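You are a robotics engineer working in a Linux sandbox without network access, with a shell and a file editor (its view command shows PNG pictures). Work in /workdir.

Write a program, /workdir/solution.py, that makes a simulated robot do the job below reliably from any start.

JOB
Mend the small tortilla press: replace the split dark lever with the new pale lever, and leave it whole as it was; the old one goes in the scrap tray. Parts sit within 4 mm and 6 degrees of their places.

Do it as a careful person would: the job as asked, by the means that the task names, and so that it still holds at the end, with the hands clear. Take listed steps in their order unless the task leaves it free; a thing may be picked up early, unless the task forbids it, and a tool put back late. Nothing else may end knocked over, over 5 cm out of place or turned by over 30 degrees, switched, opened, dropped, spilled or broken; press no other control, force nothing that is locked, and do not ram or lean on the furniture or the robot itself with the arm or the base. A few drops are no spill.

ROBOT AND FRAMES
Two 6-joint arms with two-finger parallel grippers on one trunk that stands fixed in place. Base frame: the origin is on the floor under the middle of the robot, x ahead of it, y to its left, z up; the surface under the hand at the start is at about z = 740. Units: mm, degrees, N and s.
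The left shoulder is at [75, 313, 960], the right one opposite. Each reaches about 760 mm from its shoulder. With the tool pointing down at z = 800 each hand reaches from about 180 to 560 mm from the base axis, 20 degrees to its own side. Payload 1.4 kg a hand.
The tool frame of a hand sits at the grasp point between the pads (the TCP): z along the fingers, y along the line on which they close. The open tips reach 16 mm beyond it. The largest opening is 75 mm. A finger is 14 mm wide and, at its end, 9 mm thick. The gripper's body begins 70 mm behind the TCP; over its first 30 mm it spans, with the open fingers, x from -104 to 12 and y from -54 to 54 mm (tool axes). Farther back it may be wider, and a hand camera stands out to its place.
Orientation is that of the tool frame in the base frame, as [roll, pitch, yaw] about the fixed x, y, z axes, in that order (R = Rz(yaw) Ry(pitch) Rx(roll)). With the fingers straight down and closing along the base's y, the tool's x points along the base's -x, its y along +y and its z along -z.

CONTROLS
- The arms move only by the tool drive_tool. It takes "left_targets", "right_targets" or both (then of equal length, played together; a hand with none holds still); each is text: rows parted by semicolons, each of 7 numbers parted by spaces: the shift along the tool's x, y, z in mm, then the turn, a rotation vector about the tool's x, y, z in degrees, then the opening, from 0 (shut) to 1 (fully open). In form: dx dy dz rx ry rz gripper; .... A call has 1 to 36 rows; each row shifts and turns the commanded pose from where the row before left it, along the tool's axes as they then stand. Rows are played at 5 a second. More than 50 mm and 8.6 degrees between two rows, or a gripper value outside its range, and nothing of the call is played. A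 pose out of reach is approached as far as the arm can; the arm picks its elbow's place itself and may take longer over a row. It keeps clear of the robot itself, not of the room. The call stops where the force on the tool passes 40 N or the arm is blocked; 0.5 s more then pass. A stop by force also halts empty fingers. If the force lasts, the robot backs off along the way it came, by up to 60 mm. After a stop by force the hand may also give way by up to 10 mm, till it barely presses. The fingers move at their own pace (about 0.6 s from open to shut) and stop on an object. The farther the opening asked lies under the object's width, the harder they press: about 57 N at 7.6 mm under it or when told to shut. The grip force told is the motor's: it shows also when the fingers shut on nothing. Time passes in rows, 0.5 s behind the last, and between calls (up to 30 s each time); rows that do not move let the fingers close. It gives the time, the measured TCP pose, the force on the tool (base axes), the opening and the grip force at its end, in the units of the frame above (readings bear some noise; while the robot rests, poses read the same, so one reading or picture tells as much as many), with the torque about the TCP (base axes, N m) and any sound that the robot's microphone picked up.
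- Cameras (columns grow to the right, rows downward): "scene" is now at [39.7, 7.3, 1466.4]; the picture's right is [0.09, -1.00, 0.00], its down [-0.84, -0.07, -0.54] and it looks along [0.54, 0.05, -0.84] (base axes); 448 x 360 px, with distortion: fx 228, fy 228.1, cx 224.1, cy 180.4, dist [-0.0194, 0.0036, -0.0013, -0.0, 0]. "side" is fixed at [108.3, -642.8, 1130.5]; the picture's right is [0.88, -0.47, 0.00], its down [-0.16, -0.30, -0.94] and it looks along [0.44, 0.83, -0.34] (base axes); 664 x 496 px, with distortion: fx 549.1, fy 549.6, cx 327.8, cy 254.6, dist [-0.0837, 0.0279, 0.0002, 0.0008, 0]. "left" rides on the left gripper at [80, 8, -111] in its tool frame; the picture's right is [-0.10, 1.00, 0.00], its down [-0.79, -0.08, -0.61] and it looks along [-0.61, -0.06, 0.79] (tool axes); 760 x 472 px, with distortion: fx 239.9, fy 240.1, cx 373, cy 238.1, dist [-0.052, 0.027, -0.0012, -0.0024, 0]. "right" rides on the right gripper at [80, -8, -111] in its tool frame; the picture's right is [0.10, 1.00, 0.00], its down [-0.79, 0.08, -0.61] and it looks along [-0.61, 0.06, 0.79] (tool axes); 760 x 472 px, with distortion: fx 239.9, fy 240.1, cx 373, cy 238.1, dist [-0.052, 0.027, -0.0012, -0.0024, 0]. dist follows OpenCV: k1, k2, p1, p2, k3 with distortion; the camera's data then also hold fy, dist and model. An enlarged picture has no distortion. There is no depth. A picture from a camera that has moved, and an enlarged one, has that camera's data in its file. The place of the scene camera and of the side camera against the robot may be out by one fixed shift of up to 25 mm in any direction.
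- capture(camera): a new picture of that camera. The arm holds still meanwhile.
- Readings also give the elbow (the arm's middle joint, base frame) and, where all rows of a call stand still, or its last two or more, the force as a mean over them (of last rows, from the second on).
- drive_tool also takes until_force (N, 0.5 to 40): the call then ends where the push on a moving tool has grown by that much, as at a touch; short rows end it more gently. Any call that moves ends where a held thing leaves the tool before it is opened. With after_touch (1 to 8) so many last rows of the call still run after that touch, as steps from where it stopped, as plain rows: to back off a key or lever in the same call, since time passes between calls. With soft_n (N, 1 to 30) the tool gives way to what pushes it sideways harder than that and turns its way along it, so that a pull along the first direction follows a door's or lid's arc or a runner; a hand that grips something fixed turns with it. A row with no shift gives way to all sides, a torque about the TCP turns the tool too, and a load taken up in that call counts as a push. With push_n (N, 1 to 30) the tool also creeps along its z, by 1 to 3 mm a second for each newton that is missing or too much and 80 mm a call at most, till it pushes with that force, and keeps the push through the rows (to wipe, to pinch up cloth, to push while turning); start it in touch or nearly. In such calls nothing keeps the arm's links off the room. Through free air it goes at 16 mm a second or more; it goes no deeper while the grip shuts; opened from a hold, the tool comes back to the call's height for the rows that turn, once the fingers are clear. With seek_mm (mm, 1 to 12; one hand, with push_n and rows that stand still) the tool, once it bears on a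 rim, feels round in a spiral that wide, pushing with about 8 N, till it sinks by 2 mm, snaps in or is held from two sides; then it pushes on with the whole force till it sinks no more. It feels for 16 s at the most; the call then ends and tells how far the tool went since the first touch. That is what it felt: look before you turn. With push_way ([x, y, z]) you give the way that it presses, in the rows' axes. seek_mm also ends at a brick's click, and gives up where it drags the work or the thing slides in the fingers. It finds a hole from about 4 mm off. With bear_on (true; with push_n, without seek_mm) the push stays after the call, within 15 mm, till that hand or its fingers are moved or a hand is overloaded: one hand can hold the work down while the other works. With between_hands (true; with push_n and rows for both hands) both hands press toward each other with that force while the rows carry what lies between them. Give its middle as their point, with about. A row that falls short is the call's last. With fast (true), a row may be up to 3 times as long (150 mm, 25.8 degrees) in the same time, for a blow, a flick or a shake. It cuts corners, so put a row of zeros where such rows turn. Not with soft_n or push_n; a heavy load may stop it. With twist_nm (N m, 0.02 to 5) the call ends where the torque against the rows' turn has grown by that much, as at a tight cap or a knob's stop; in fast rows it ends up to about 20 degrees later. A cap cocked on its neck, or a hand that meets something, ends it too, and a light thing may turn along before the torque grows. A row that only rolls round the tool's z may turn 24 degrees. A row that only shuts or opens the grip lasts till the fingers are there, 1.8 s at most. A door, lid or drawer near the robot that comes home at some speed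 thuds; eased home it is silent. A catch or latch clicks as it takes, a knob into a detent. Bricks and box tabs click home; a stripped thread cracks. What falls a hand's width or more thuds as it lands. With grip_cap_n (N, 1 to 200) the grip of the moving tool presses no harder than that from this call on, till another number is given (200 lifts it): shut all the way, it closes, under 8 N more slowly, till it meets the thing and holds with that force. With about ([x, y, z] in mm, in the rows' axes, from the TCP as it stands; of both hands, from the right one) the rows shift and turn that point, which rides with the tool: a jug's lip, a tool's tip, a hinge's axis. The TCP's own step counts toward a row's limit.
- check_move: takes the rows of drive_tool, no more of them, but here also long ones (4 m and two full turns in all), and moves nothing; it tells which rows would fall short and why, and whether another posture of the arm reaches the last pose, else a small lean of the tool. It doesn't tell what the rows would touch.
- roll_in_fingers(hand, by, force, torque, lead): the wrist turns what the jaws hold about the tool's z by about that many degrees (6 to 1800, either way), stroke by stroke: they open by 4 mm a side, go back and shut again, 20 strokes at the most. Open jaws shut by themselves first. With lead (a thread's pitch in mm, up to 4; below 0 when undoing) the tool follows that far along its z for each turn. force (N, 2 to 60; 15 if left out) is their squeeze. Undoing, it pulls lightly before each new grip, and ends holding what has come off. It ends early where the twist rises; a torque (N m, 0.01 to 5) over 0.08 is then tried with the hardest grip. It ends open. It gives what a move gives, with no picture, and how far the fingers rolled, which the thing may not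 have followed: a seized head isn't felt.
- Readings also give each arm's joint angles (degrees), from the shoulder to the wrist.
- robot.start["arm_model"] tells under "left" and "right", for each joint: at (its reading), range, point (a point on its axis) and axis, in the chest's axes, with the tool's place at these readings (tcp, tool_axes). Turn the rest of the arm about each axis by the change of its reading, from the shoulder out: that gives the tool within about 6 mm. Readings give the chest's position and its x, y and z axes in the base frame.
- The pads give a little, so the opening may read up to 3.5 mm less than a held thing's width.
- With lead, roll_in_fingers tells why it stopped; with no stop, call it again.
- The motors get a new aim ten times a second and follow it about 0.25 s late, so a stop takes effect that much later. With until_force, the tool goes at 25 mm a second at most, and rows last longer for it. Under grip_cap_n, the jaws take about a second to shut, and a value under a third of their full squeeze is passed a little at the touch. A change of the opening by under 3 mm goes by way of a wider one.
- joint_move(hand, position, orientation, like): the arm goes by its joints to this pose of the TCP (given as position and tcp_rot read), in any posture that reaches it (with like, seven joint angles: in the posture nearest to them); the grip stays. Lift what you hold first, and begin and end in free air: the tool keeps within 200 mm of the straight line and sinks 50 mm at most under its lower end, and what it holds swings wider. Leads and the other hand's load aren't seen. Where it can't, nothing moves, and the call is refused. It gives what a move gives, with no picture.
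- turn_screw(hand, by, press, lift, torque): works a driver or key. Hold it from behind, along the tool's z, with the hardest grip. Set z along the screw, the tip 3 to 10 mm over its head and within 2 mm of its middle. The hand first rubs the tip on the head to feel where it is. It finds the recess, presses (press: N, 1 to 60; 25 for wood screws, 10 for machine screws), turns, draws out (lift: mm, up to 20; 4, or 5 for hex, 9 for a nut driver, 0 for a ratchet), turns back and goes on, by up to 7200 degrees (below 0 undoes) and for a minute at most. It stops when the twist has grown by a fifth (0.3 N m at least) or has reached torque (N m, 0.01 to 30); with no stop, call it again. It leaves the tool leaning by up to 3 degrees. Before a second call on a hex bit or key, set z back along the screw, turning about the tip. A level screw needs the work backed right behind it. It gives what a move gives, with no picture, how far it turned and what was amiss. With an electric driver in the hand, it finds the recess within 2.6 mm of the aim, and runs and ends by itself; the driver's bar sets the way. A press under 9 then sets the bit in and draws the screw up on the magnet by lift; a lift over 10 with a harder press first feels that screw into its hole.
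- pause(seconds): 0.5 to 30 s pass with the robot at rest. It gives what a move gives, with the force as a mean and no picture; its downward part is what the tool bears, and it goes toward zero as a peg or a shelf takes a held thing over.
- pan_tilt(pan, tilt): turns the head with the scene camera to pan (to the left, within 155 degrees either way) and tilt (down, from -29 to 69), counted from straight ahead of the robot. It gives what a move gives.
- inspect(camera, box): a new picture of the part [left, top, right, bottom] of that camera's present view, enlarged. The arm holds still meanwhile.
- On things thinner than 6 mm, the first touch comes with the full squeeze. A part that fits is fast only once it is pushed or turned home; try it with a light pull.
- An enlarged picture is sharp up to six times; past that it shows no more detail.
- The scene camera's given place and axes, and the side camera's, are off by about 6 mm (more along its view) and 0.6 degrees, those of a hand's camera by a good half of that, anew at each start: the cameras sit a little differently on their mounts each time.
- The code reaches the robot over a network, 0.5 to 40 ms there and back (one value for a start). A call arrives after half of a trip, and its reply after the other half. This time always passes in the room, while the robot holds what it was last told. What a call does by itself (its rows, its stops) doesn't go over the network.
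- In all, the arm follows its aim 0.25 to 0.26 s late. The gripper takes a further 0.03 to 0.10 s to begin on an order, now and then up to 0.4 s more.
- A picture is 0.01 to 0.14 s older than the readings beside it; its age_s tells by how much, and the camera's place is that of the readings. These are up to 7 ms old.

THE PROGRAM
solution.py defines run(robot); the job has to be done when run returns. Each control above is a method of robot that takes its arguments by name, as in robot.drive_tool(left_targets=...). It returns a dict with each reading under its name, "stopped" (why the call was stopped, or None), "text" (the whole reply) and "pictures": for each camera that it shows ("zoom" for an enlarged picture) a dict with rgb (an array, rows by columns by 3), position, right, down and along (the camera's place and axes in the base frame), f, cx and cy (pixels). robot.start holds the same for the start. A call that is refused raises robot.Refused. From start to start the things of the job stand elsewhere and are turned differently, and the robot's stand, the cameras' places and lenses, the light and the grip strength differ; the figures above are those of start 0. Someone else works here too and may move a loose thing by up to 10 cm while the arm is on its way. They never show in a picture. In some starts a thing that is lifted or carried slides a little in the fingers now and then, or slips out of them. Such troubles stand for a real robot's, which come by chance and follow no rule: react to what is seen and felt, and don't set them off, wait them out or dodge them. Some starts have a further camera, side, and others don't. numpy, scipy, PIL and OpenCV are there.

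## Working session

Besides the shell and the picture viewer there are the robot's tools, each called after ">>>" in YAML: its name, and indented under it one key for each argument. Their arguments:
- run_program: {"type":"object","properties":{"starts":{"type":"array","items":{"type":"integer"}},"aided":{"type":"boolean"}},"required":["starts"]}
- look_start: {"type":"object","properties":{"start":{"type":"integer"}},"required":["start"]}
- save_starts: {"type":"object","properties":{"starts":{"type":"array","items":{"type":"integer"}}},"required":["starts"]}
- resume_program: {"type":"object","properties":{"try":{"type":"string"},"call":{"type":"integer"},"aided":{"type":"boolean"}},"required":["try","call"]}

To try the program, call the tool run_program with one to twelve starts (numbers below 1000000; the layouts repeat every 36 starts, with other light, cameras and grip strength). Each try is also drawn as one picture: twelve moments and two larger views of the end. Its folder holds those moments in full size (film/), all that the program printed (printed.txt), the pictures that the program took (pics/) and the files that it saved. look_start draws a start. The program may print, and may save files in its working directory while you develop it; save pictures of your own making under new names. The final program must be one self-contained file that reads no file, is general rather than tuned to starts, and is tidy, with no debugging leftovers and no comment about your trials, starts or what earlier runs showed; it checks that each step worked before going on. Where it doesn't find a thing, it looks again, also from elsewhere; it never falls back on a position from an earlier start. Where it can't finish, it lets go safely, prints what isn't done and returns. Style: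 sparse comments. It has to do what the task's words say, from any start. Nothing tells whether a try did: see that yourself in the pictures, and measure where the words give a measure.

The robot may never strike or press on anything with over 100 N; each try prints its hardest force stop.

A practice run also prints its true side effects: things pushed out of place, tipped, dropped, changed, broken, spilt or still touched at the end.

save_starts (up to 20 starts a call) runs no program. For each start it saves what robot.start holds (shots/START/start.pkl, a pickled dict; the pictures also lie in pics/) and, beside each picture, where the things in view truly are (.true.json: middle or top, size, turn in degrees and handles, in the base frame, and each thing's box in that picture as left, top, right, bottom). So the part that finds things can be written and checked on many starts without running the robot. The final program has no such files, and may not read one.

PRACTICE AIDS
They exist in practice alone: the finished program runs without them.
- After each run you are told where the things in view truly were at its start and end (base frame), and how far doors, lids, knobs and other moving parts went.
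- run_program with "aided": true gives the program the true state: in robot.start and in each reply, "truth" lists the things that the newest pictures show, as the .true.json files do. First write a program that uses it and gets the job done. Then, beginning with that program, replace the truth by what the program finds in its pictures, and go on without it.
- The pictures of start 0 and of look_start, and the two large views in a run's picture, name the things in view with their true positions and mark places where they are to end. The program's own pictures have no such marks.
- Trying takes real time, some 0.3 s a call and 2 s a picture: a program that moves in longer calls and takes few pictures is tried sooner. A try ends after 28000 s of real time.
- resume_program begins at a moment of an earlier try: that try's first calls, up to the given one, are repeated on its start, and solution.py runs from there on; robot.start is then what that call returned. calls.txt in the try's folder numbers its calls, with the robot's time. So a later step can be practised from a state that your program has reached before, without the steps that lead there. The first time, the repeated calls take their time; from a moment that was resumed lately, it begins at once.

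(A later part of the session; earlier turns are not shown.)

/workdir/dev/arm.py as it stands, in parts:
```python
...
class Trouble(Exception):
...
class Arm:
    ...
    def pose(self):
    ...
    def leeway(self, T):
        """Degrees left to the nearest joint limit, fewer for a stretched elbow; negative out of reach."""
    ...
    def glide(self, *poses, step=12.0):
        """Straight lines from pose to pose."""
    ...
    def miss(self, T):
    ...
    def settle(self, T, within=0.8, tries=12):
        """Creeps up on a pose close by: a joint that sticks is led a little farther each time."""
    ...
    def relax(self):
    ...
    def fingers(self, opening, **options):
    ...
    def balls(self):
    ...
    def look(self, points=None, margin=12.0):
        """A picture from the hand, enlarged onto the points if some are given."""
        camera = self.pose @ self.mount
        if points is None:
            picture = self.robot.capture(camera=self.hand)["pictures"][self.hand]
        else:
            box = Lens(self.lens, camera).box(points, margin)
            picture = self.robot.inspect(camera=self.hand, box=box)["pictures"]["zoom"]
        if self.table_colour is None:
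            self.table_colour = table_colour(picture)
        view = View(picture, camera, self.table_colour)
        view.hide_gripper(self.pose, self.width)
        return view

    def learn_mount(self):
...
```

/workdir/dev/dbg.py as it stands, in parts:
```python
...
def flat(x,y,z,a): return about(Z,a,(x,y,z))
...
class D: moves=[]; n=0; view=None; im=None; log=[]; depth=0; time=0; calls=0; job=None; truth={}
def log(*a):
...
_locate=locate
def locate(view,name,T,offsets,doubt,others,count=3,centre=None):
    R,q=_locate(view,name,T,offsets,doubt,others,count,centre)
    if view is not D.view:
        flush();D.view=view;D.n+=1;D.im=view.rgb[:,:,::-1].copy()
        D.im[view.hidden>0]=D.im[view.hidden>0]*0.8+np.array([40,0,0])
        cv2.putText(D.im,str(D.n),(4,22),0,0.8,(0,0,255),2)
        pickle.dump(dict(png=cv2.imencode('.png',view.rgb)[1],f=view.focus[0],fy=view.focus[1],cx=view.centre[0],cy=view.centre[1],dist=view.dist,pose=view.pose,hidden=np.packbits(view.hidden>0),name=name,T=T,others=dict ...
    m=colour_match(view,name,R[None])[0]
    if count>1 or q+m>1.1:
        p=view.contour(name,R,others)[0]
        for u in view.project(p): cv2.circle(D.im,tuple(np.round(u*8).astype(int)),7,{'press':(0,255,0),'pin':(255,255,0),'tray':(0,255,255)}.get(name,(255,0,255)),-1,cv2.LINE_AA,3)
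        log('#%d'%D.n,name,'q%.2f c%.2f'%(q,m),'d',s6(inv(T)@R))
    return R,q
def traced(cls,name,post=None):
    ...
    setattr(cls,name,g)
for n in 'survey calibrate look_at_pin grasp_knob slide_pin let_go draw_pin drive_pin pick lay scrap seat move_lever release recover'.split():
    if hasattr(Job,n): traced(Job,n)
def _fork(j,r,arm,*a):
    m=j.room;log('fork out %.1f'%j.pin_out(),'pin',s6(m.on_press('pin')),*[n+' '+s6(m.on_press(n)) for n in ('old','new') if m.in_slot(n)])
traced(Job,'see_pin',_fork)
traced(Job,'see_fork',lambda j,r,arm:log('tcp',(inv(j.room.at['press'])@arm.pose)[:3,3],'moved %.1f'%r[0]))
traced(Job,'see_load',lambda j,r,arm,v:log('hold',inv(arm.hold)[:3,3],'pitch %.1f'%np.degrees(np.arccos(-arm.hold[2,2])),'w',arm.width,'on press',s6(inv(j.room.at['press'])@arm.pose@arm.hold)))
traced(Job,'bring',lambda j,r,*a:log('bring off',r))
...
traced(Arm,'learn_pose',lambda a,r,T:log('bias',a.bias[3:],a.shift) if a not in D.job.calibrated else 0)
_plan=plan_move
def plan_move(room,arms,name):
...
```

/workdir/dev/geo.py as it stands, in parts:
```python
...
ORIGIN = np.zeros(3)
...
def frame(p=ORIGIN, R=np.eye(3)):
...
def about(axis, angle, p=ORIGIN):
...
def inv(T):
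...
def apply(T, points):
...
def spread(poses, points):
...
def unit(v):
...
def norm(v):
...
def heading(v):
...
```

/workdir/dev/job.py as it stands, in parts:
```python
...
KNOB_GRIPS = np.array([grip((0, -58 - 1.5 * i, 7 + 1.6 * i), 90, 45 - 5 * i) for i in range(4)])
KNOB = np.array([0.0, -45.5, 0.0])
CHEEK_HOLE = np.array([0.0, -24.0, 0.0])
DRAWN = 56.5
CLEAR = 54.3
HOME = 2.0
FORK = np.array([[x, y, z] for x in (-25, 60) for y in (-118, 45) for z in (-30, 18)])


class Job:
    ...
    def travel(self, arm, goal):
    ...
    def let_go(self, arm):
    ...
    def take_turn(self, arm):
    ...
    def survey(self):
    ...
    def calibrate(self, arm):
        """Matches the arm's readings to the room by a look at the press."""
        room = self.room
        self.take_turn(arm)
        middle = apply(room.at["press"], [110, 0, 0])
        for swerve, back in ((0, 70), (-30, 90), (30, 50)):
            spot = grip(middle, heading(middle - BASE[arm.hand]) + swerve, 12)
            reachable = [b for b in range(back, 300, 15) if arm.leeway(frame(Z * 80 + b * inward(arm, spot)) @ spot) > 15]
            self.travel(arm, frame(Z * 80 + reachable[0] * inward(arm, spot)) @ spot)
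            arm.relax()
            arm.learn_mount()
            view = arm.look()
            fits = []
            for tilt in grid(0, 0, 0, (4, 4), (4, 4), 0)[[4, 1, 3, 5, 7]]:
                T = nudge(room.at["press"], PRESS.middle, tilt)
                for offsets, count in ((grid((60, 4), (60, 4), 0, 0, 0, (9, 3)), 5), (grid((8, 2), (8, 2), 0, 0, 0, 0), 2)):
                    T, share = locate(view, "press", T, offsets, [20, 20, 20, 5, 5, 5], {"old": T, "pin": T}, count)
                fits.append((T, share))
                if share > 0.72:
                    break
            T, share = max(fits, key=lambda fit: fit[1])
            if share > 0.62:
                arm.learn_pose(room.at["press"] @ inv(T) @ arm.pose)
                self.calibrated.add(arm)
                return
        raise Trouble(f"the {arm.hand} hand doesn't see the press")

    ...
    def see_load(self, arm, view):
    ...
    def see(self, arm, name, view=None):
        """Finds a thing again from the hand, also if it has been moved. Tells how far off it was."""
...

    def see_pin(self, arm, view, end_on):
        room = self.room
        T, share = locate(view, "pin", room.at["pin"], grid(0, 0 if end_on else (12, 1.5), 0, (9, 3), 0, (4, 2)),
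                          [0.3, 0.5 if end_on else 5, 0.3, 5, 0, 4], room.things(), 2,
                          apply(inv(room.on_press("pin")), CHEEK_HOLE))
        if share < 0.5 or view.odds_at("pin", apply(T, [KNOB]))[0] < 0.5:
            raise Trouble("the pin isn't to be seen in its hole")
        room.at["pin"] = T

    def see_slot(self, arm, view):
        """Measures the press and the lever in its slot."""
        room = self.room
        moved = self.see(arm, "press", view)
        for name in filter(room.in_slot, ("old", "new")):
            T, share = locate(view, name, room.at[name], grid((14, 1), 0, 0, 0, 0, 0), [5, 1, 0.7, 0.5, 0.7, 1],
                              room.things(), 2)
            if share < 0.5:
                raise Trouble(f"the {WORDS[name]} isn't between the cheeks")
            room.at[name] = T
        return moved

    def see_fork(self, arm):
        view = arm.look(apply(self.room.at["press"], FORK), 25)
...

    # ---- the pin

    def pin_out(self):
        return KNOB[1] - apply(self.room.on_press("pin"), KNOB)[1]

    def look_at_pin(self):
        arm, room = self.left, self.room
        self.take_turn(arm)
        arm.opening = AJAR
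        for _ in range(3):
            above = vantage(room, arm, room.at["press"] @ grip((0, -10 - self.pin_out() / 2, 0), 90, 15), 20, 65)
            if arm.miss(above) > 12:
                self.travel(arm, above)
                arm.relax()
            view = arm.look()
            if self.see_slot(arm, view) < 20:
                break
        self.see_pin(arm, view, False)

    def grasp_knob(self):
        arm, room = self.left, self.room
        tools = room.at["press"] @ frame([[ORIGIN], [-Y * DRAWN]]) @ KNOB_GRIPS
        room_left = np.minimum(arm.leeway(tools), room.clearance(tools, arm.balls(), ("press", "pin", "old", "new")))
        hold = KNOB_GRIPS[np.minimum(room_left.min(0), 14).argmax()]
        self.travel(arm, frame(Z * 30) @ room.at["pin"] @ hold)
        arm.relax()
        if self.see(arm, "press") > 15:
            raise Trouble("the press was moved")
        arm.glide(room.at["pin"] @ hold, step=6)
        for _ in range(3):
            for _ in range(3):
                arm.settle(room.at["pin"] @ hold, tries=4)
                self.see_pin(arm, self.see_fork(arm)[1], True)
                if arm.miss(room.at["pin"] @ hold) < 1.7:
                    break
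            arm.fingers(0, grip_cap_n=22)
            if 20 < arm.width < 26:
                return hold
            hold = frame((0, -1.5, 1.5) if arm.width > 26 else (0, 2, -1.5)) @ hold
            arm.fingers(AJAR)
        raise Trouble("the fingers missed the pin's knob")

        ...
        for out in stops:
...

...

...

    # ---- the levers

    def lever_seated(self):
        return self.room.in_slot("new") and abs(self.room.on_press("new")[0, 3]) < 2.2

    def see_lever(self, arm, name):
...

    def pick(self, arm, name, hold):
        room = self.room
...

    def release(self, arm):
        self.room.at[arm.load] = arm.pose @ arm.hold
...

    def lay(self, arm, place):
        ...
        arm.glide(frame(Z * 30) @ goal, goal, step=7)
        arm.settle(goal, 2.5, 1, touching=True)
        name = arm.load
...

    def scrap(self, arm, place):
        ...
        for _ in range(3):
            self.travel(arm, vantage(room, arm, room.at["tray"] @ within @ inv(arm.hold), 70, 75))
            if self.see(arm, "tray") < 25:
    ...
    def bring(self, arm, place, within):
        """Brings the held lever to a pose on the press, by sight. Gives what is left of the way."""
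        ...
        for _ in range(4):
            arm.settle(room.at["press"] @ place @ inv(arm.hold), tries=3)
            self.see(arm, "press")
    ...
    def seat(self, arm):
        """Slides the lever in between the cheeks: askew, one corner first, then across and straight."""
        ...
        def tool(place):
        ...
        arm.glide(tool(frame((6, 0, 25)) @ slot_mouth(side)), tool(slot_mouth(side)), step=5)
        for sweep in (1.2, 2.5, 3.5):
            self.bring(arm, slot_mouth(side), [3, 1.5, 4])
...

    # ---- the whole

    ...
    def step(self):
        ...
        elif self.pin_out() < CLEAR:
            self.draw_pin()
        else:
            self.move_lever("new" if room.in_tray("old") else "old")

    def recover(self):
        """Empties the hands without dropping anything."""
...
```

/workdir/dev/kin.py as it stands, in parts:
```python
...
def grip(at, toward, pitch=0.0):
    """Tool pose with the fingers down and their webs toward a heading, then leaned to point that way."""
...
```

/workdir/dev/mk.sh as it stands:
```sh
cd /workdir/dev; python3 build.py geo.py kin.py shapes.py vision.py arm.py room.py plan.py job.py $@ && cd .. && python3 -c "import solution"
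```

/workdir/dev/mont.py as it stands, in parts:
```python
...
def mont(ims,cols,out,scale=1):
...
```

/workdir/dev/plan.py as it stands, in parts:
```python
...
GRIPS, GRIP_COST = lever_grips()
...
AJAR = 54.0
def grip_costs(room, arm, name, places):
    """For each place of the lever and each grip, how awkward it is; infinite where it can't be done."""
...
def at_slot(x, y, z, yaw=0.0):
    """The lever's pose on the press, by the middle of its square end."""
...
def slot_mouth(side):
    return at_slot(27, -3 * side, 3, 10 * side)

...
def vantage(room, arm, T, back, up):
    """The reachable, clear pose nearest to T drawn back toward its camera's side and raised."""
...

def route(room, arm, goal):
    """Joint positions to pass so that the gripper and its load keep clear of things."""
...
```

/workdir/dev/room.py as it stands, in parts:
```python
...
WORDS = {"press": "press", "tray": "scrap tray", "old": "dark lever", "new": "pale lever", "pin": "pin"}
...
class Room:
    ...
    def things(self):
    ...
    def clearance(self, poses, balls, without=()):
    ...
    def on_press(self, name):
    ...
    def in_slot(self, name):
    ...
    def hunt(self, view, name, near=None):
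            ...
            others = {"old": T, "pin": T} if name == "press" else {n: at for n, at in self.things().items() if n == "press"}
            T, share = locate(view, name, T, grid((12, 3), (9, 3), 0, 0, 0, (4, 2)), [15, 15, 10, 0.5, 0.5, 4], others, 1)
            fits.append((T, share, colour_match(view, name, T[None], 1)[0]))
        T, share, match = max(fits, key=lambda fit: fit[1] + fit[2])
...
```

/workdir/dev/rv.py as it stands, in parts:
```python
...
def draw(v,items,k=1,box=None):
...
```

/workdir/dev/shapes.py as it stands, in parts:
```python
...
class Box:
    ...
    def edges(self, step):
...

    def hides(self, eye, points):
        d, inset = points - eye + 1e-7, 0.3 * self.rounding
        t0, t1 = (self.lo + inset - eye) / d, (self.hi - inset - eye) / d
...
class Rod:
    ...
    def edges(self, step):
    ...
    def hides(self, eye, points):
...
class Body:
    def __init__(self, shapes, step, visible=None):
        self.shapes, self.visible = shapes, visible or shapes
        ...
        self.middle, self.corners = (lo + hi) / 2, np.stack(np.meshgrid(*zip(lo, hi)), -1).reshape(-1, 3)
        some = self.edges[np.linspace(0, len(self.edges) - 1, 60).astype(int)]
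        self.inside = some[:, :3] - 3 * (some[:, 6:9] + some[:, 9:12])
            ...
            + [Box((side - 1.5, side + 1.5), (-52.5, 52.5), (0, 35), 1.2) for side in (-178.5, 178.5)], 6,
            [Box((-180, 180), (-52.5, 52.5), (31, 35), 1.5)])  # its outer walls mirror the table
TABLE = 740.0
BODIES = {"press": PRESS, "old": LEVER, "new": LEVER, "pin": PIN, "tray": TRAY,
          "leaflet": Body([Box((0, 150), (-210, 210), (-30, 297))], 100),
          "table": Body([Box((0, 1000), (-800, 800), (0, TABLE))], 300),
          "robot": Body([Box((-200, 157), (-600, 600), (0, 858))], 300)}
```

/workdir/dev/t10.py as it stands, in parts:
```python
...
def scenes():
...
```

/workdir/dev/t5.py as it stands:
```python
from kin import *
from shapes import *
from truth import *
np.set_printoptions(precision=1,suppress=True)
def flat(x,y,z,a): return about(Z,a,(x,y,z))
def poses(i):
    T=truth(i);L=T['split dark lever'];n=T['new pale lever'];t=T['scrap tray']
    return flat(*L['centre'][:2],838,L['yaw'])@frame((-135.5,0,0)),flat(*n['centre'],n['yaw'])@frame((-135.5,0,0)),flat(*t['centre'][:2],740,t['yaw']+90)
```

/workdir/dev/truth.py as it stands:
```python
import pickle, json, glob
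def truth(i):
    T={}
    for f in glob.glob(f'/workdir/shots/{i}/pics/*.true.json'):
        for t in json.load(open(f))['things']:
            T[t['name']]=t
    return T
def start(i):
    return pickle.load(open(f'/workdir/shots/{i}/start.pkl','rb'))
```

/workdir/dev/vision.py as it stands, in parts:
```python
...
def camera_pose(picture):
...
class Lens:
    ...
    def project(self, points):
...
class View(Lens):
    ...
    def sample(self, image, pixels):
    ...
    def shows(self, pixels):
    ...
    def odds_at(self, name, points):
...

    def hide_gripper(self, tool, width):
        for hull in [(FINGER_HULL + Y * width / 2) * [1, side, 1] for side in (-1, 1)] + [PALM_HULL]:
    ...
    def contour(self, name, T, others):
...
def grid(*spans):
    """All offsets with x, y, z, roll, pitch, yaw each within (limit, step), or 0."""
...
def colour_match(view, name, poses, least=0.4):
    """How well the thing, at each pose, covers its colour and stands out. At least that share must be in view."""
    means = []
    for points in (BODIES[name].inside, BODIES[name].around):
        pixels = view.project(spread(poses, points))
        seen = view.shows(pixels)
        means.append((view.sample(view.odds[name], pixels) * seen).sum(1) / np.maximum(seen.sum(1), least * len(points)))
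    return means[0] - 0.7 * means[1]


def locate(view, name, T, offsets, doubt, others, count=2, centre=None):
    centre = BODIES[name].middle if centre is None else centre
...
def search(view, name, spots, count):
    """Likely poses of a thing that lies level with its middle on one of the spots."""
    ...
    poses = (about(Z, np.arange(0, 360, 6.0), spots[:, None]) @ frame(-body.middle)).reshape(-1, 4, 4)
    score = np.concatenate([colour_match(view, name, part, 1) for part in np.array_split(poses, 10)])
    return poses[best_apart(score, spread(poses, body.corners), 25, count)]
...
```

```bash
cd /workdir/dev; python3 - <<'E'
s=open('shapes.py').read()
a=s.index('        some = self.edges[np.linspace');b=s.index('    def hides(self, eye, points):\n        return np.any')
s=s[:a]+'''        lengthwise = np.abs(self.edges[:, 3]) > 0.9
        some = np.vstack([rows[np.linspace(0, len(rows) - 1, 30).astype(int)]
                          for rows in (self.edges, self.edges[~lengthwise])])
        self.inside = some[:, :3] - 3 * (some[:, 6:9] + some[:, 9:12])
        self.around = np.array([[x, y, self.middle[2]] for x in np.linspace(lo[0], hi[0], 12) for y in (lo[1] - 20, hi[1] + 20)]
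                               + [[x, y, self.middle[2]] for x in (lo[0] - 14, hi[0] + 14) for y in np.linspace(lo[1], hi[1], 6)])

'''+s[b:]
s=s.replace('''"robot": Body([Box((-200, 157), (-600, 600), (0, 858))], 300)}''','''"robot": Body([Box((-200, 166), (-600, 600), (0, 854)), Box((-200, 104), (200, 400), (0, 980)),
                         Box((-200, 104), (-400, -200), (0, 980))], 300)}
ROBOT_EDGE = np.array([162.0, 0.0, 856.0])''')
open('shapes.py','w').write(s)

s=open('vision.py').read()
s=s.replace('''    def hide_gripper(self''','''    def hide_behind(self, edge):
        """Hides what lies behind a ledge that runs along y."""
        ahead, _, up = edge - self.pose[:3, 3]
        if ahead > 0:
            rays = (np.dstack(np.meshgrid(*map(np.arange, self.size))) - self.centre) / self.focus
            normal = np.array([-up, 0, ahead]) @ self.pose[:3, :3]
            self.hidden[rays @ normal[:2] < -normal[2]] = 255

    def hide_gripper(self''')
s=s.replace("colour_match(view, name, part, 1)","colour_match(view, name, part, 0.7)")
open('vision.py','w').write(s)

s=open('arm.py').read()
s=s.replace('''        view.hide_gripper(self.pose, self.width)
''','''        view.hide_gripper(self.pose, self.width)
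        view.hide_behind(ROBOT_EDGE + self.shift)
''')
open('arm.py','w').write(s)

s=open('room.py').read()
s=s.replace("colour_match(view, name, T[None], 1)[0]","colour_match(view, name, T[None], 0.7)[0]")
s=s.replace("grid((12, 3), (9, 3), 0, 0, 0, (4, 2)), [15, 15, 10, 0.5, 0.5, 4], others, 1)","grid((24, 3), (9, 3), 0, 0, 0, (4, 2)), [15, 15, 10, 0.5, 0.5, 4], others, 1)")
open('room.py','w').write(s)

s=open('plan.py').read()
s=s.replace("    return at_slot(27, -3 * side, 3, 10 * side)","    return at_slot(29, -4 * side, 3, 16 * side)")
s=s.replace('''def route(room''','''def viewpoint(room, arm, T, marks):
    """A reachable, clear pose above T from which the hand's camera looks steeply down on one of the marks."""
    changes = grid((160, 40), (80, 40), (35, 35), 0, (15, 15), (60, 30))
    way = unit(T[:3, 0] * [1, 1, 0])
    places = T[:3, 3] + (changes[:, :3] + Z * 90) @ [way, np.cross(Z, way), Z]
    poses = about(Z, changes[:, 5], places) @ frame(ORIGIN, T[:3, :3]) @ about(Y, changes[:, 4])
    cameras = poses @ arm.mount
    rays = marks - cameras[:, None, :3, 3]
    right, down = np.moveaxis(unit(rays @ cameras[:, :3, :3])[..., :2], -1, 0)
    ledge = ROBOT_EDGE + arm.shift - cameras[:, None, :3, 3]
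    seen = ((np.abs(right) < 0.72) & (down > -0.55) & (down < np.where(np.abs(right) > 0.5, 0.1, -0.12))
            & ((ledge[..., 0] < -10) | (ledge[..., 0] * rays[..., 2] > ledge[..., 2] * (rays[..., 0] - 15))))
    blur = np.where(seen, (rays ** 2).sum(2) / np.maximum(-rays[..., 2], 1), 1200).min(1)
    cost = (0.25 * blur + 0.5 * np.linalg.norm(places - T[:3, 3], axis=1) + 0.7 * np.abs(changes[:, 3:]).sum(1)
            + 40 * np.maximum(8 - arm.leeway(poses), 0) + 30 * np.maximum(18 - room.clearance(poses, arm.balls()), 0))
    return poses[cost.argmin()]


def route(room''')
open('plan.py','w').write(s)

s=open('job.py').read()
s=s.replace("DRAWN = 56.5\nCLEAR = 54.3\nHOME = 2.0","DRAWN = 57.0\nCLEAR = 54.3\nHOME = 2.5")
s=s.replace('''                self.calibrated.add(arm)
''','''                self.calibrated.add(arm)
                room.at["robot"] = frame(np.max([known.shift for known in self.calibrated], 0))
''')
a=s.index('    def see_pin(self');b=s.index('    def see_slot(self')
s=s[:a]+'''    def see_pin(self, view, end_on):
        room = self.room
        offsets, doubt = ((grid(0, 0, 0, (9, 3), 0, (4, 2)), [0.3, 0.2, 0.3, 5, 0, 4]) if end_on else
                          (grid(0, (63, 1.5), 0, 0, 0, 0), [0.7, 8, 0.3, 1, 0, 3]))
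        T, share = locate(view, "pin", room.at["pin"], offsets, doubt, room.things(), 2,
                          apply(inv(room.on_press("pin")), CHEEK_HOLE))
        if share < 0.5 or view.odds_at("pin", apply(T, [KNOB]))[0] < 0.5:
            raise Trouble("the pin isn't to be seen in its hole")
        room.at["pin"] = T

'''+s[b:]
a=s.index('    def see_fork(self');b=s.index('    # ---- the levers')
s=s[:a]+'''    # ---- the pin

    def pin_out(self):
        return KNOB[1] - apply(self.room.on_press("pin"), KNOB)[1]

    def look_at_pin(self):
        arm, room = self.left, self.room
        self.take_turn(arm)
        arm.opening = AJAR
        for _ in range(3):
            above = vantage(room, arm, room.at["press"] @ grip((35, -30 - 0.6 * self.pin_out(), 0), 0, 0), 0, 62)
            if arm.miss(above) > 12:
                self.travel(arm, above)
                arm.relax()
            view = arm.look()
            if self.see_slot(arm, view) < 20:
                break
        self.see_pin(view, False)

    def grasp_knob(self):
        arm, room = self.left, self.room
        tools = room.at["press"] @ frame([[ORIGIN], [-Y * DRAWN]]) @ KNOB_GRIPS
        room_left = np.minimum(arm.leeway(tools), room.clearance(tools, arm.balls(), ("press", "pin", "old", "new")))
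        hold = KNOB_GRIPS[np.minimum(room_left.min(0), 14).argmax()]
        self.travel(arm, frame(Z * 30) @ room.at["pin"] @ hold)
        arm.relax()
        if self.see(arm, "press") > 15:
            raise Trouble("the press was moved")
        arm.glide(room.at["pin"] @ hold, step=6)
        for _ in range(3):
            for _ in range(3):
                arm.settle(room.at["pin"] @ hold)
                view = arm.look()
                self.see(arm, "press", view)
                self.see_pin(view, True)
                if arm.miss(room.at["pin"] @ hold) < 1.7:
                    break
            arm.fingers(0, grip_cap_n=22)
            if 20 < arm.width < 26:
                return hold
            hold = frame((0, -1.5, 1.5) if arm.width > 26 else (0, 2, -1.5)) @ hold
            arm.fingers(AJAR)
        raise Trouble("the fingers missed the pin's knob")

    def slide_pin(self, stops):
        """Takes the knob and moves it along the hole, stop by stop, watching that the press stays put."""
        arm, room = self.left, self.room
        lean = self.grasp_knob()[:3, :3]
        knob = apply(inv(arm.pose) @ room.at["pin"], KNOB) * [1, 0, 1]
        for out in stops:
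            goal = room.at["press"] @ frame(KNOB - [0, out, 0.3], lean) @ frame(-knob)
            arm.glide(goal, step=2.5)
            arm.settle(goal, 0.7 if out == DRAWN else 1.5, 12 if out == DRAWN else 3)
            room.at["pin"] = room.at["press"] @ frame(Y * (apply(inv(room.at["press"]) @ arm.pose, knob) - KNOB)[1])
            if out != stops[-1] and (arm.miss(goal) > 5 or self.dragged(arm)):
                raise Trouble("the pin sticks")
        room.at["pin"] = room.at["press"] @ resting_pin(self.pin_out())
        self.let_go(arm)
        self.look_at_pin()

    def dragged(self, arm):
        press = self.room.at["press"]
        T, share = locate(arm.look(), "press", press, grid((6, 2), (20, 2), 0, 0, 0, (4, 2)), [4, 8, 3, 1, 1, 3],
                          self.room.things())
        return share > 0.56 and norm(T[:3, 3] - press[:3, 3]) > 5

    def draw_pin(self):
        self.look_at_pin()
        if self.pin_out() < CLEAR:
            self.slide_pin([out for out in (14, 34) if out > self.pin_out() + 5] + [DRAWN])

    def drive_pin(self):
        self.look_at_pin()
        out = self.pin_out()
        if self.lever_seated() and out > HOME:
            self.slide_pin([out] + [stop for stop in (46, 31, 19, 8) if stop < out - 3] + [-2])

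'''+s[b:]
s=s.replace('''FORK = np.array([[x, y, z] for x in (-25, 60) for y in (-118, 45) for z in (-30, 18)])
''','''LEVER_ENDS = np.array([[-16, 0, 14], [287, 0, 0]])
TRAY_CORNERS = np.array([[x, y, 35] for x in (-180, 180) for y in (-40, 40)])


def resting_pin(out):
    """The pin's pose on the press when it is left that far out and sags in its hole."""
    return about(X, np.degrees(1.75 / (73.5 - out)), CHEEK_HOLE) @ frame(-Y * max(out, 0) - CHEEK_HOLE)
''')
s=s.replace('''abs(self.room.on_press("new")[0, 3]) < 2.2''','''abs(self.room.on_press("new")[0, 3]) < 1.3''')
a=s.index('    def pick(self');b=s.index('    def release(self')
s=s[:a]+'''    def grasp(self, arm, name, hold):
        room = self.room
        self.take_turn(arm)
        arm.opening = AJAR
        self.travel(arm, viewpoint(room, arm, room.at[name] @ hold, apply(room.at[name], LEVER_ENDS)))
        arm.relax()
        if self.see_lever(arm, name) > 30:
            return False
        self.travel(arm, frame(Z * 32) @ room.at[name] @ hold)
        arm.relax()
        if self.see_lever(arm, name) > 15:
            return False
        arm.glide(room.at[name] @ hold, step=7)
        arm.settle(room.at[name] @ hold, 0.9 if room.in_slot(name) else 1.5)
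        if arm.miss(room.at[name] @ hold) > 7:
            raise Trouble(f"the hand doesn't get to the {WORDS[name]}")
        arm.fingers(0, grip_cap_n=200)
        if not 23 < arm.width < 30:
            raise Trouble(f"the fingers missed the {WORDS[name]}")
        seen = inv(room.at.pop(name)) @ arm.pose
        arm.load = name
        arm.hold = inv(grip(seen[:3, 3] * [1, 0, 1], 180 * (hold[0, 0] > 0), np.degrees(np.arccos(-seen[2, 2]))))
        return True

'''+s[b:]
s=s.replace("arm.settle(goal, 2.5, 1, touching=True)","arm.settle(goal, 2.5, 3)")
s=s.replace('''vantage(room, arm, room.at["tray"] @ within @ inv(arm.hold), 70, 75))''','''viewpoint(room, arm, room.at["tray"] @ within @ inv(arm.hold), apply(room.at["tray"], TRAY_CORNERS)))''')
s=s.replace("arm.settle(room.at[\"press\"] @ place @ inv(arm.hold), tries=3)","arm.settle(room.at[\"press\"] @ place @ inv(arm.hold), 0.8 * min(within), 8)")
a=s.index('        for sweep in (1.2');b=s.index('    # ---- the whole')
s=s[:a]+'''        for deeper in (0, -2.5, 2.5):
            self.bring(arm, slot_mouth(side), [2, 2, 3])
            corner_in = tool(at_slot(17 + deeper, -4 * side, 3, 16 * side))
            arm.glide(corner_in, step=3)
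            arm.settle(corner_in, 1.2, 4)
            arm.glide(*(tool(at_slot(x + deeper, y * side, 3, yaw * side))
                        for x, y, yaw in ((17, 3.5, 16), (12, 3, 9), (4, 1.5, 5))), step=1.5)
            self.see(arm, "press")
            if apply(inv(room.at["press"]) @ arm.pose @ arm.hold, -16 * X)[0] < 12.5 + min(deeper, 0):
                break
            arm.glide(tool(slot_mouth(side)), step=4)
        else:
            raise Trouble("the lever doesn't go between the cheeks")
        arm.glide(tool(at_slot(-5, 0, 2)), tool(frame(Z)), step=3)
        self.bring(arm, frame(Z), [0.8, 1.8, 2.5])
        self.release(arm)
        self.look_at_pin()

    def align(self):
        """Slides the lever along the slot till its hole is in line with the pin."""
        room = self.room
        shift = frame(-room.at["press"][:3, 0] * room.on_press("new")[0, 3])
        costs = np.array([grip_costs(room, arm, "new", room.at["new"][None])[0] for arm in self.arms])
        a, g = np.unravel_index(costs.argmin(), costs.shape)
        arm = self.arms[a]
        if self.grasp(arm, "new", GRIPS[g]):
            arm.relax()
            goal = shift @ arm.pose
            arm.glide(goal, step=2)
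            arm.settle(goal, 0.6)
            self.release(arm)
        self.look_at_pin()

    def move_lever(self, name):
        arm, hold, place, final = plan_move(self.room, self.arms, name)
        if self.grasp(arm, name, hold):
            arm.glide(frame(Z * 40) @ arm.pose, step=5)
            self.see_load(arm, arm.look())
            if not final:
                self.lay(arm, place)
            elif name == "old":
                self.scrap(arm, place)
            else:
                self.seat(arm)

'''+s[b:]
s=s.replace('''            self.draw_pin()
        else:
''','''            self.draw_pin()
        elif room.in_slot("new") and not self.lever_seated():
            self.align()
        else:
''')
open('job.py','w').write(s)

s=open('dbg.py').read()
s=s.replace("def locate(view,name,T,offsets,doubt,others,count=3,centre=None):","def locate(view,name,T,offsets,doubt,others,count=2,centre=None):")
s=s.replace("pick lay scrap seat","grasp lay scrap seat align")
s=s.replace("traced(Job,'see_fork',lambda j,r,arm:log('tcp',(inv(j.room.at['press'])@arm.pose)[:3,3],'moved %.1f'%r[0]))\n","")
s=s.replace("if m.in_slot(n)])","if m.in_slot(n)],true_fork())")
s=s.replace("def _fork(",'''def true_fork():
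    t=D.truth
    if 'small tortilla press' not in t: return ''
    P=flat(*t['small tortilla press']['centre'][:2],838,t['small tortilla press']['yaw'])@frame((-120,0,0));o='TRUE'
    if 'red-knobbed pivot pin' in t: o+=' pin %s'%(apply(inv(P),t['red-knobbed pivot pin']['centre'])+[0,8.5,0])
    if 'new pale lever' in t: o+=' new %s'%(apply(inv(P),t['new pale lever']['centre'])-[135.5,0,0])
    return o+' press %s %s'%(t['small tortilla press']['centre'][:2],t['small tortilla press']['yaw'])
def _fork(''')
s=s.replace("if count>1 or q+m>1.1:","if count>1 or q+m>1.3 and view.pose[2,3]<1300:")
s=s.replace("_plan=plan_move",'''def _hunt(m,r,view,name,*a):
    log('hunt',name,apply(r,BODIES[name].middle),'%.1f'%heading(r[:,0]),[(t['centre'],t['yaw']) for k,t in D.truth.items() if k=={'press':'small tortilla press','old':'split dark lever','new':'new pale lever','tray':'scrap tray'}[name]])
    for u in view.project(view.contour(name,r,{})[0]): cv2.circle(D.im,tuple(np.round(u*8).astype(int)),6,(255,0,0),-1,cv2.LINE_AA,3)
traced(Room,'hunt',_hunt)
_plan=plan_move''')
open('dbg.py','w').write(s)
E
sh mk.sh dbg.py; python3 t14.py
```

```text
0 4.4s press [ -6. -12.] new [ -6. -14.] tray [ -8. -13.] True leaf [268. 282.] -0 |old r 160/180/30 |new r 160/180/30
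1 4.5s press [-11.   1.] new [-10.  -1.] tray [-11.  -0.] True leaf [239. 260.] 5 |old l 120/0/24 [315. 100.] -90 3s |old r 120/180/24 |new l 62/0/30
2 4.0s press [-15.  -7.] new [-12. -11.] tray [-13. -11.] True leaf [190. 298.] 1 |old r 120/180/24 |new l 120/0/10
3 4.6s press [-13.  11.] new [-15.  12.] tray [-13.  13.] True leaf [250. 325.] -3 |old l 160/180/30 |new l 160/0/17
4 4.2s press [ 12. -13.] new [ 14. -14.] tray [ 14. -14.] True leaf [272. 280.] -1 |old r 160/180/30 |new l 120/0/24
5 4.3s press [-3. 26.] new [-6. 22.] tray [-7. 23.] |old l 120/0/24 [360. -80.] -100 1s |old r 120/180/24 |new r 120/0/17 [ 450. -140.] -10 3s |new l 62/0/24
7 4.3s press [ -6. -14.] new [ -4. -10.] tray [-2. -7.] True leaf [226. 182.] -4 |old r 120/180/24 X
8 4.1s press [-13.  -4.] new [-11.  -4.] tray [-101.   11.] True leaf [203. 284.] -0 |old l 120/0/30 |new r 120/180/17 [405.  40.] -40 5s |new l 62/0/24
11 4.2s press [25. -0.] new [34. -7.] tray [ 26. -10.] True leaf [287. 242.] 4 |old l 120/0/17 [ 315. -120.] -90 2s |old r 120/180/24 |new r 120/0/17 [ 390. -200.] -20 4s |new l 62/0/24
13 4.1s press [-23.  -1.] new [-20.  -1.] tray [-20.   1.] True leaf [168. 295.] 0 |old l 120/0/24 [330.  60.] -80 2s |old r 120/180/24 |new r 120/180/17 [360. -40.] -60 5s |new l 62/0/24
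19 5.1s press [-10.  10.] new [-13.   9.] tray [-11.   8.] True leaf [221. 248.] 1 |old r 120/180/24 |new r 120/180/30
20 4.4s press [-4. 17.] new [-4. 15.] tray [-32.  16.] True leaf [250. 310.] 3 |old l 120/180/30 |new l 120/0/17 [345.   0.] 30 6s |new l 62/180/17
24 4.0s press [11. 14.] new [10. 10.] tray [10.  9.] True leaf [223. 270.] -3 X X
30 4.4s press [ 3. 13.] new [ 2. 14.] tray [ 2. 14.] True leaf [237. 295.] -3 |old l 80/0/30 |new l 62/0/24
```

```bash
cd /workdir/dev; cat > t24.py <<'E'
import sys
from job import *
import room as R
from t5 import poses
from t10 import scenes
from rv import draw,mont
from truth import start
class Fake:
    def __init__(s,p,st): s.p=p;s.start=st
    def pan_tilt(s,**k): pass
    def capture(s,camera): return {'pictures':{'scene':s.p}}
    def inspect(s,**k): return {'pictures':{'zoom':s.p}}
ims=[]
for i,p in scenes():
    if str(i) not in sys.argv[1:]: continue
    j=Job(Fake(p,start(i)));m=j.room;m.survey()
    v=View(p,camera_pose(p),m.table_colour)
    ims.append(draw(v,[(n,T,(0,255,0)) for n,T in m.things().items() if n in('tray','new')],1));ims.append(np.uint8(np.dstack([v.odds[n] for n in ('tray','table','new')])*255))
mont(ims,2,'/tmp/m.png',1.2)
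E
python3 t24.py 8 20
```

```text
(no output)
```

View /tmp/m.png

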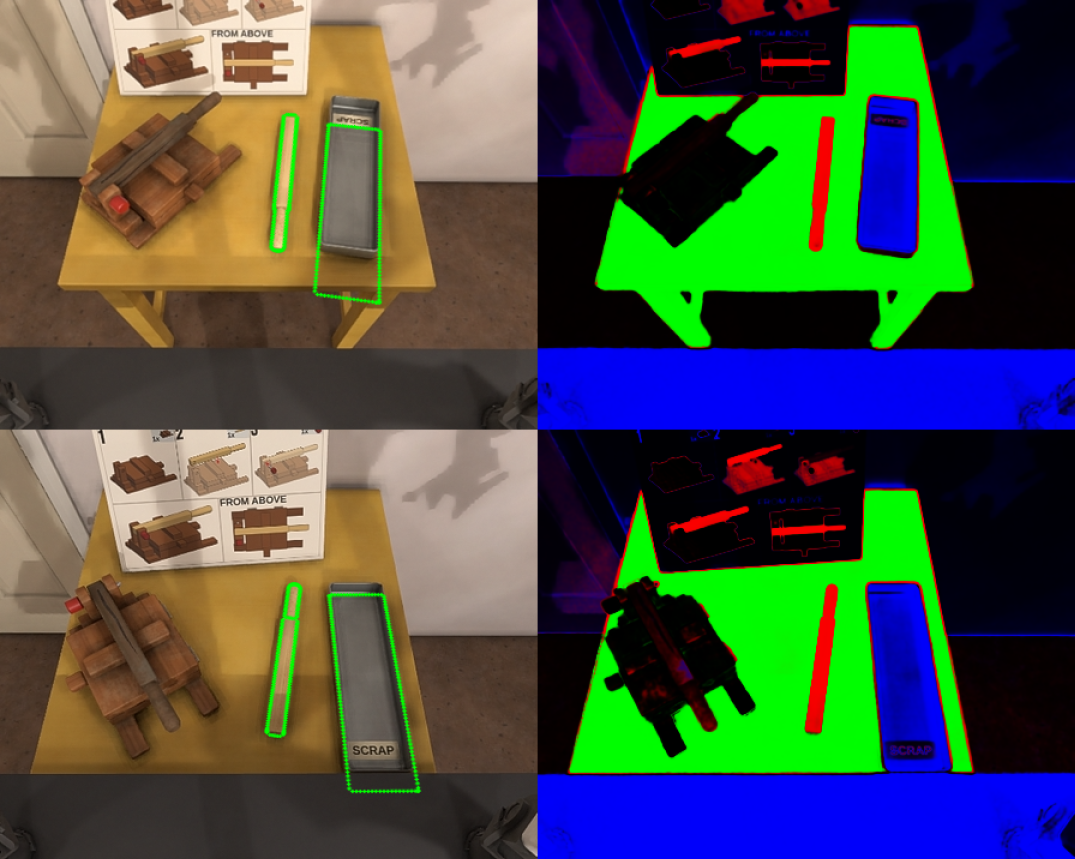

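```bash
cd /workdir/dev; python3 - <<'E'
s=open('shapes.py').read()
a=s.index('        self.inside = some');b=s.index('    def hides(self, eye, points):\n        return np.any')
s=s[:a]+'''        self.inside = some[:, :3] - (some[:, 6:9] + some[:, 9:12]) * inset
        self.around = np.array([[[x, y, self.middle[2]] for x in np.linspace(lo[0], hi[0], 8)] for y in (lo[1] - 20, hi[1] + 20)]
                               + [[[x, y, self.middle[2]] for y in np.linspace(lo[1] + 4, hi[1] - 4, 8)] for x in (lo[0] - 10, hi[0] + 10)])

'''+s[b:]
s=s.replace("def __init__(self, shapes, step, visible=None):","def __init__(self, shapes, step, visible=None, inset=3):")
s=s.replace("[Box((-180, 180), (-52.5, 52.5), (31, 35), 1.5)])","[Box((-180, 180), (-52.5, 52.5), (31, 35), 1.5)], (7, 7, 0))")
open('shapes.py','w').write(s)
s=open('vision.py').read()
a=s.index('    means = []');b=s.index('def locate(')
s=s[:a]+'''    means = []
    for points in (BODIES[name].inside, *BODIES[name].around):
        pixels = view.project(spread(poses, points))
        seen = view.shows(pixels)
        means.append((view.sample(view.odds[name], pixels) * seen).sum(1) / np.maximum(seen.sum(1), least * len(points)))
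    return means[0] - 0.4 * np.mean(means[1:], 0) - 0.3 * np.max(means[1:], 0)


'''+s[b:]
open('vision.py','w').write(s)
E
python3 t14.py | cut -c1-80
```

```text
0 4.6s press [ -6. -12.] new [ -6. -14.] tray [ -8. -13.] True leaf [268. 282.] 
1 4.6s press [-11.   1.] new [-10.  -1.] tray [-11.  -0.] True leaf [239. 260.] 
2 4.4s press [-15.  -7.] new [-12. -11.] tray [-14. -11.] True leaf [190. 298.] 
3 4.4s press [-13.  11.] new [-15.  12.] tray [-13.  13.] True leaf [250. 325.] 
4 4.1s press [ 12. -13.] new [ 14. -14.] tray [ 14. -14.] True leaf [272. 280.] 
5 4.8s press [-3. 26.] new [-6. 22.] tray [-7. 23.] |old l 120/0/24 [360. -80.] 
7 4.4s press [ -6. -14.] new [ -4. -10.] tray [-2. -7.] True leaf [226. 182.] -4
8 4.1s press [-13.  -4.] new [-11.  -4.] tray [-22.  -0.] True leaf [203. 284.] 
11 5.0s press [25. -1.] new [34. -7.] tray [ 26. -10.] True leaf [287. 242.] 4 |
13 4.5s press [-23.  -1.] new [-20.  -1.] tray [-20.   1.] True leaf [168. 295.]
19 4.5s press [-10.  10.] new [-13.   9.] tray [-11.   8.] True leaf [221. 248.]
20 4.6s press [-4. 17.] new [-4. 15.] tray [-5. 16.] True leaf [250. 310.] 3 |ol
24 4.2s press [11. 14.] new [10. 10.] tray [10.  8.] True leaf [223. 270.] -3 X 
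30 4.3s press [ 3. 13.] new [ 2. 14.] tray [ 2. 14.] True leaf [237. 295.] -3 |o
```

```bash
cd /workdir/dev; sh mk.sh dbg.py; cat > sm.py <<'E'
import sys,glob,re
for d in sorted(glob.glob(f'/workdir/runs/{int(sys.argv[1]):03d}_*')):
    if len(sys.argv)>3 and d.split('start')[1] not in sys.argv[3:]: continue
    print('==',d.split('/')[-1])
    for l in open(d+'/log.txt'):
        if re.search(sys.argv[2],l): print(re.sub(r' +',' ',l.rstrip()).replace('-0.0 ','0 ').replace(' 0.0 ',' 0 ')[:190])
E
```

```text
(no output)
```

>>> run_program:
  starts: [0,1,2,3,4]
  aided: true

```text
start 0: the program ran to its end; ended at 368 s after 225 calls; force stops 0; side effects: none; picture: runs/023_start0/film.png
truly, at the start (base frame, mm): small tortilla press middle [483.0, 148.0, 798.0], turned -110.0 degrees; new pale lever middle [479.0, -69.0, 754.0], turned -178.0 degrees; red-knobbed pivot pin middle [517.0, 264.0, 838.0], turned -111.0 degrees; split dark lever middle [477.0, 134.0, 838.0], turned -110.0 degrees; mend tray top [462.0, -200.0, 744.0], turned -90.0 degrees; scrap tray middle [462.0, -200.0, 757.0], turned -90.0 degrees; small tortilla press lid middle [484.0, 157.0, 797.0], turned to -0.0 degrees (shut 0.0, open 105.0)
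truly, at the end (base frame, mm): small tortilla press middle [483.0, 148.0, 798.0], turned -110.0 degrees; new pale lever middle [476.0, 134.0, 838.0], turned -111.0 degrees; red-knobbed pivot pin middle [515.0, 264.0, 838.0], turned -110.0 degrees; split dark lever middle [459.0, -200.0, 758.0], turned 180.0 degrees; mend tray top [462.0, -200.0, 744.0], turned -90.0 degrees; scrap tray middle [462.0, -200.0, 757.0], turned -90.0 degrees; small tortilla press lid middle [484.0, 157.0, 797.0], turned to -0.0 degrees (shut 0.0, open 105.0)
truly, parts that move: small tortilla press lid turns from 0 (shut) to 105 (open) degrees: -0 at the start, -0 to -0 on the way, -0 at the end
t356 look_at_pin the pale lever isn't between the cheeks

start 1: the program ran to its end; ended at 316 s after 176 calls; force stops 0; side effects: none; picture: runs/023_start1/film.png
truly, at the start (base frame, mm): small tortilla press middle [545.0, 127.0, 798.0], turned -54.0 degrees; new pale lever middle [547.0, -87.0, 754.0], turned -2.0 degrees; red-knobbed pivot pin middle [467.0, 218.0, 838.0], turned -54.0 degrees; split dark lever middle [554.0, 114.0, 838.0], turned -54.0 degrees; mend tray top [512.0, -200.0, 744.0], turned -90.0 degrees; scrap tray middle [512.0, -200.0, 757.0], turned -90.0 degrees; small tortilla press lid middle [538.0, 132.0, 797.0], turned to -0.0 degrees (shut 0.0, open 105.0)
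truly, at the end (base frame, mm): small tortilla press middle [545.0, 127.0, 798.0], turned -54.0 degrees; new pale lever middle [555.0, 114.0, 838.0], turned -54.0 degrees; red-knobbed pivot pin middle [467.0, 218.0, 838.0], turned -54.0 degrees; split dark lever middle [511.0, -204.0, 758.0], turned 179.0 degrees; mend tray top [512.0, -200.0, 744.0], turned -90.0 degrees
truly, parts that move: small tortilla press lid turns from 0 (shut) to 105 (open) degrees: -0 at the start, -0 to -0 on the way, -0 at the end

start 2: the program ran to its end; ended at 247 s after 117 calls; force stops 0; side effects: none; picture: runs/023_start2/film.png
truly, at the start (base frame, mm): small tortilla press middle [336.0, 95.0, 798.0], turned -125.0 degrees; new pale lever middle [329.0, -152.0, 754.0], turned -4.0 degrees; red-knobbed pivot pin middle [398.0, 198.0, 838.0], turned -125.0 degrees; split dark lever middle [327.0, 83.0, 838.0], turned -125.0 degrees; mend tray top [362.0, -250.0, 744.0], turned -90.0 degrees; small tortilla press lid middle [339.0, 103.0, 797.0], turned to -0.0 degrees (shut 0.0, open 105.0); scrap tray middle [362.0, -250.0, 757.0], turned -90.0 degrees; leaflet middle [655.0, 66.0, 873.0], turned -88.0 degrees
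truly, at the end (base frame, mm): small tortilla press middle [336.0, 95.0, 798.0], turned -125.0 degrees; new pale lever middle [329.0, -152.0, 754.0], turned -4.0 degrees; red-knobbed pivot pin middle [352.0, 231.0, 834.0], turned -125.0 degrees; split dark lever middle [330.0, -248.0, 773.0], turned -180.0 degrees; mend tray top [362.0, -250.0, 744.0], turned -90.0 degrees; scrap tray middle [362.0, -250.0, 757.0], turned -90.0 degrees; small tortilla press lid middle [339.0, 103.0, 797.0], turned to -0.0 degrees (shut 0.0, open 105.0)
truly, parts that move: small tortilla press lid turns from 0 (shut) to 105 (open) degrees: -0 at the start, -0 to -0 on the way, -0 at the end
t163 grasp the pale lever isn't where it was
t226 move_lever no way found to move the pale lever
t240 move_lever no way found to move the pale lever
t247 move_lever no way found to move the pale lever
FAILED Trouble('no way found to move the pale lever') ['step:1274', 'move_lever:1247', 'plan_move:1382', 'plan_move:860']

start 3: the program ran to its end; ended at 328 s after 189 calls; force stops 0; side effects: none; picture: runs/023_start3/film.png
truly, at the start (base frame, mm): small tortilla press middle [461.0, 181.0, 798.0], turned -111.0 degrees; new pale lever middle [457.0, -48.0, 754.0], turned 3.0 degrees; red-knobbed pivot pin middle [496.0, 296.0, 838.0], turned -111.0 degrees; split dark lever middle [455.0, 167.0, 838.0], turned -111.0 degrees; mend tray top [462.0, -150.0, 744.0], turned -90.0 degrees; small tortilla press lid middle [462.0, 190.0, 797.0], turned to -0.0 degrees (shut 0.0, open 105.0); scrap tray middle [462.0, -150.0, 757.0], turned -90.0 degrees
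truly, at the end (base frame, mm): small tortilla press middle [461.0, 181.0, 798.0], turned -111.0 degrees; new pale lever middle [456.0, 166.0, 838.0], turned -111.0 degrees; red-knobbed pivot pin middle [496.0, 296.0, 838.0], turned -112.0 degrees; split dark lever middle [450.0, -149.0, 758.0], turned 180.0 degrees; mend tray top [462.0, -150.0, 744.0], turned -90.0 degrees; small tortilla press lid middle [462.0, 190.0, 797.0], turned to -0.0 degrees (shut 0.0, open 105.0)
truly, parts that move: small tortilla press lid turns from 0 (shut) to 105 (open) degrees: -0 at the start, -0 to -0 on the way, -0 at the end

start 4: the program ran to its end; ended at 386 s after 238 calls; force stops 0; side effects: none; picture: runs/023_start4/film.png
truly, at the start (base frame, mm): small tortilla press middle [450.0, 128.0, 798.0], turned -93.0 degrees; new pale lever middle [344.0, -94.0, 754.0], turned 6.0 degrees; red-knobbed pivot pin middle [448.0, 249.0, 838.0], turned -93.0 degrees; split dark lever middle [450.0, 113.0, 838.0], turned -93.0 degrees; mend tray top [362.0, -250.0, 744.0], turned -90.0 degrees; scrap tray middle [362.0, -250.0, 757.0], turned -90.0 degrees; small tortilla press lid middle [449.0, 136.0, 797.0], turned to -0.0 degrees (shut 0.0, open 105.0)
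truly, at the end (base frame, mm): small tortilla press middle [450.0, 128.0, 798.0], turned -93.0 degrees; new pale lever middle [449.0, 113.0, 838.0], turned -93.0 degrees; red-knobbed pivot pin middle [448.0, 248.0, 838.0], turned -93.0 degrees; split dark lever middle [346.0, -256.0, 758.0], turned -180.0 degrees; mend tray top [362.0, -250.0, 744.0], turned -90.0 degrees; scrap tray middle [362.0, -250.0, 757.0], turned -90.0 degrees
truly, parts that move: small tortilla press lid turns from 0 (shut) to 105 (open) degrees: -0 at the start, -0 to -0 on the way, -0 at the end
t303 slide_pin the pin sticks
```

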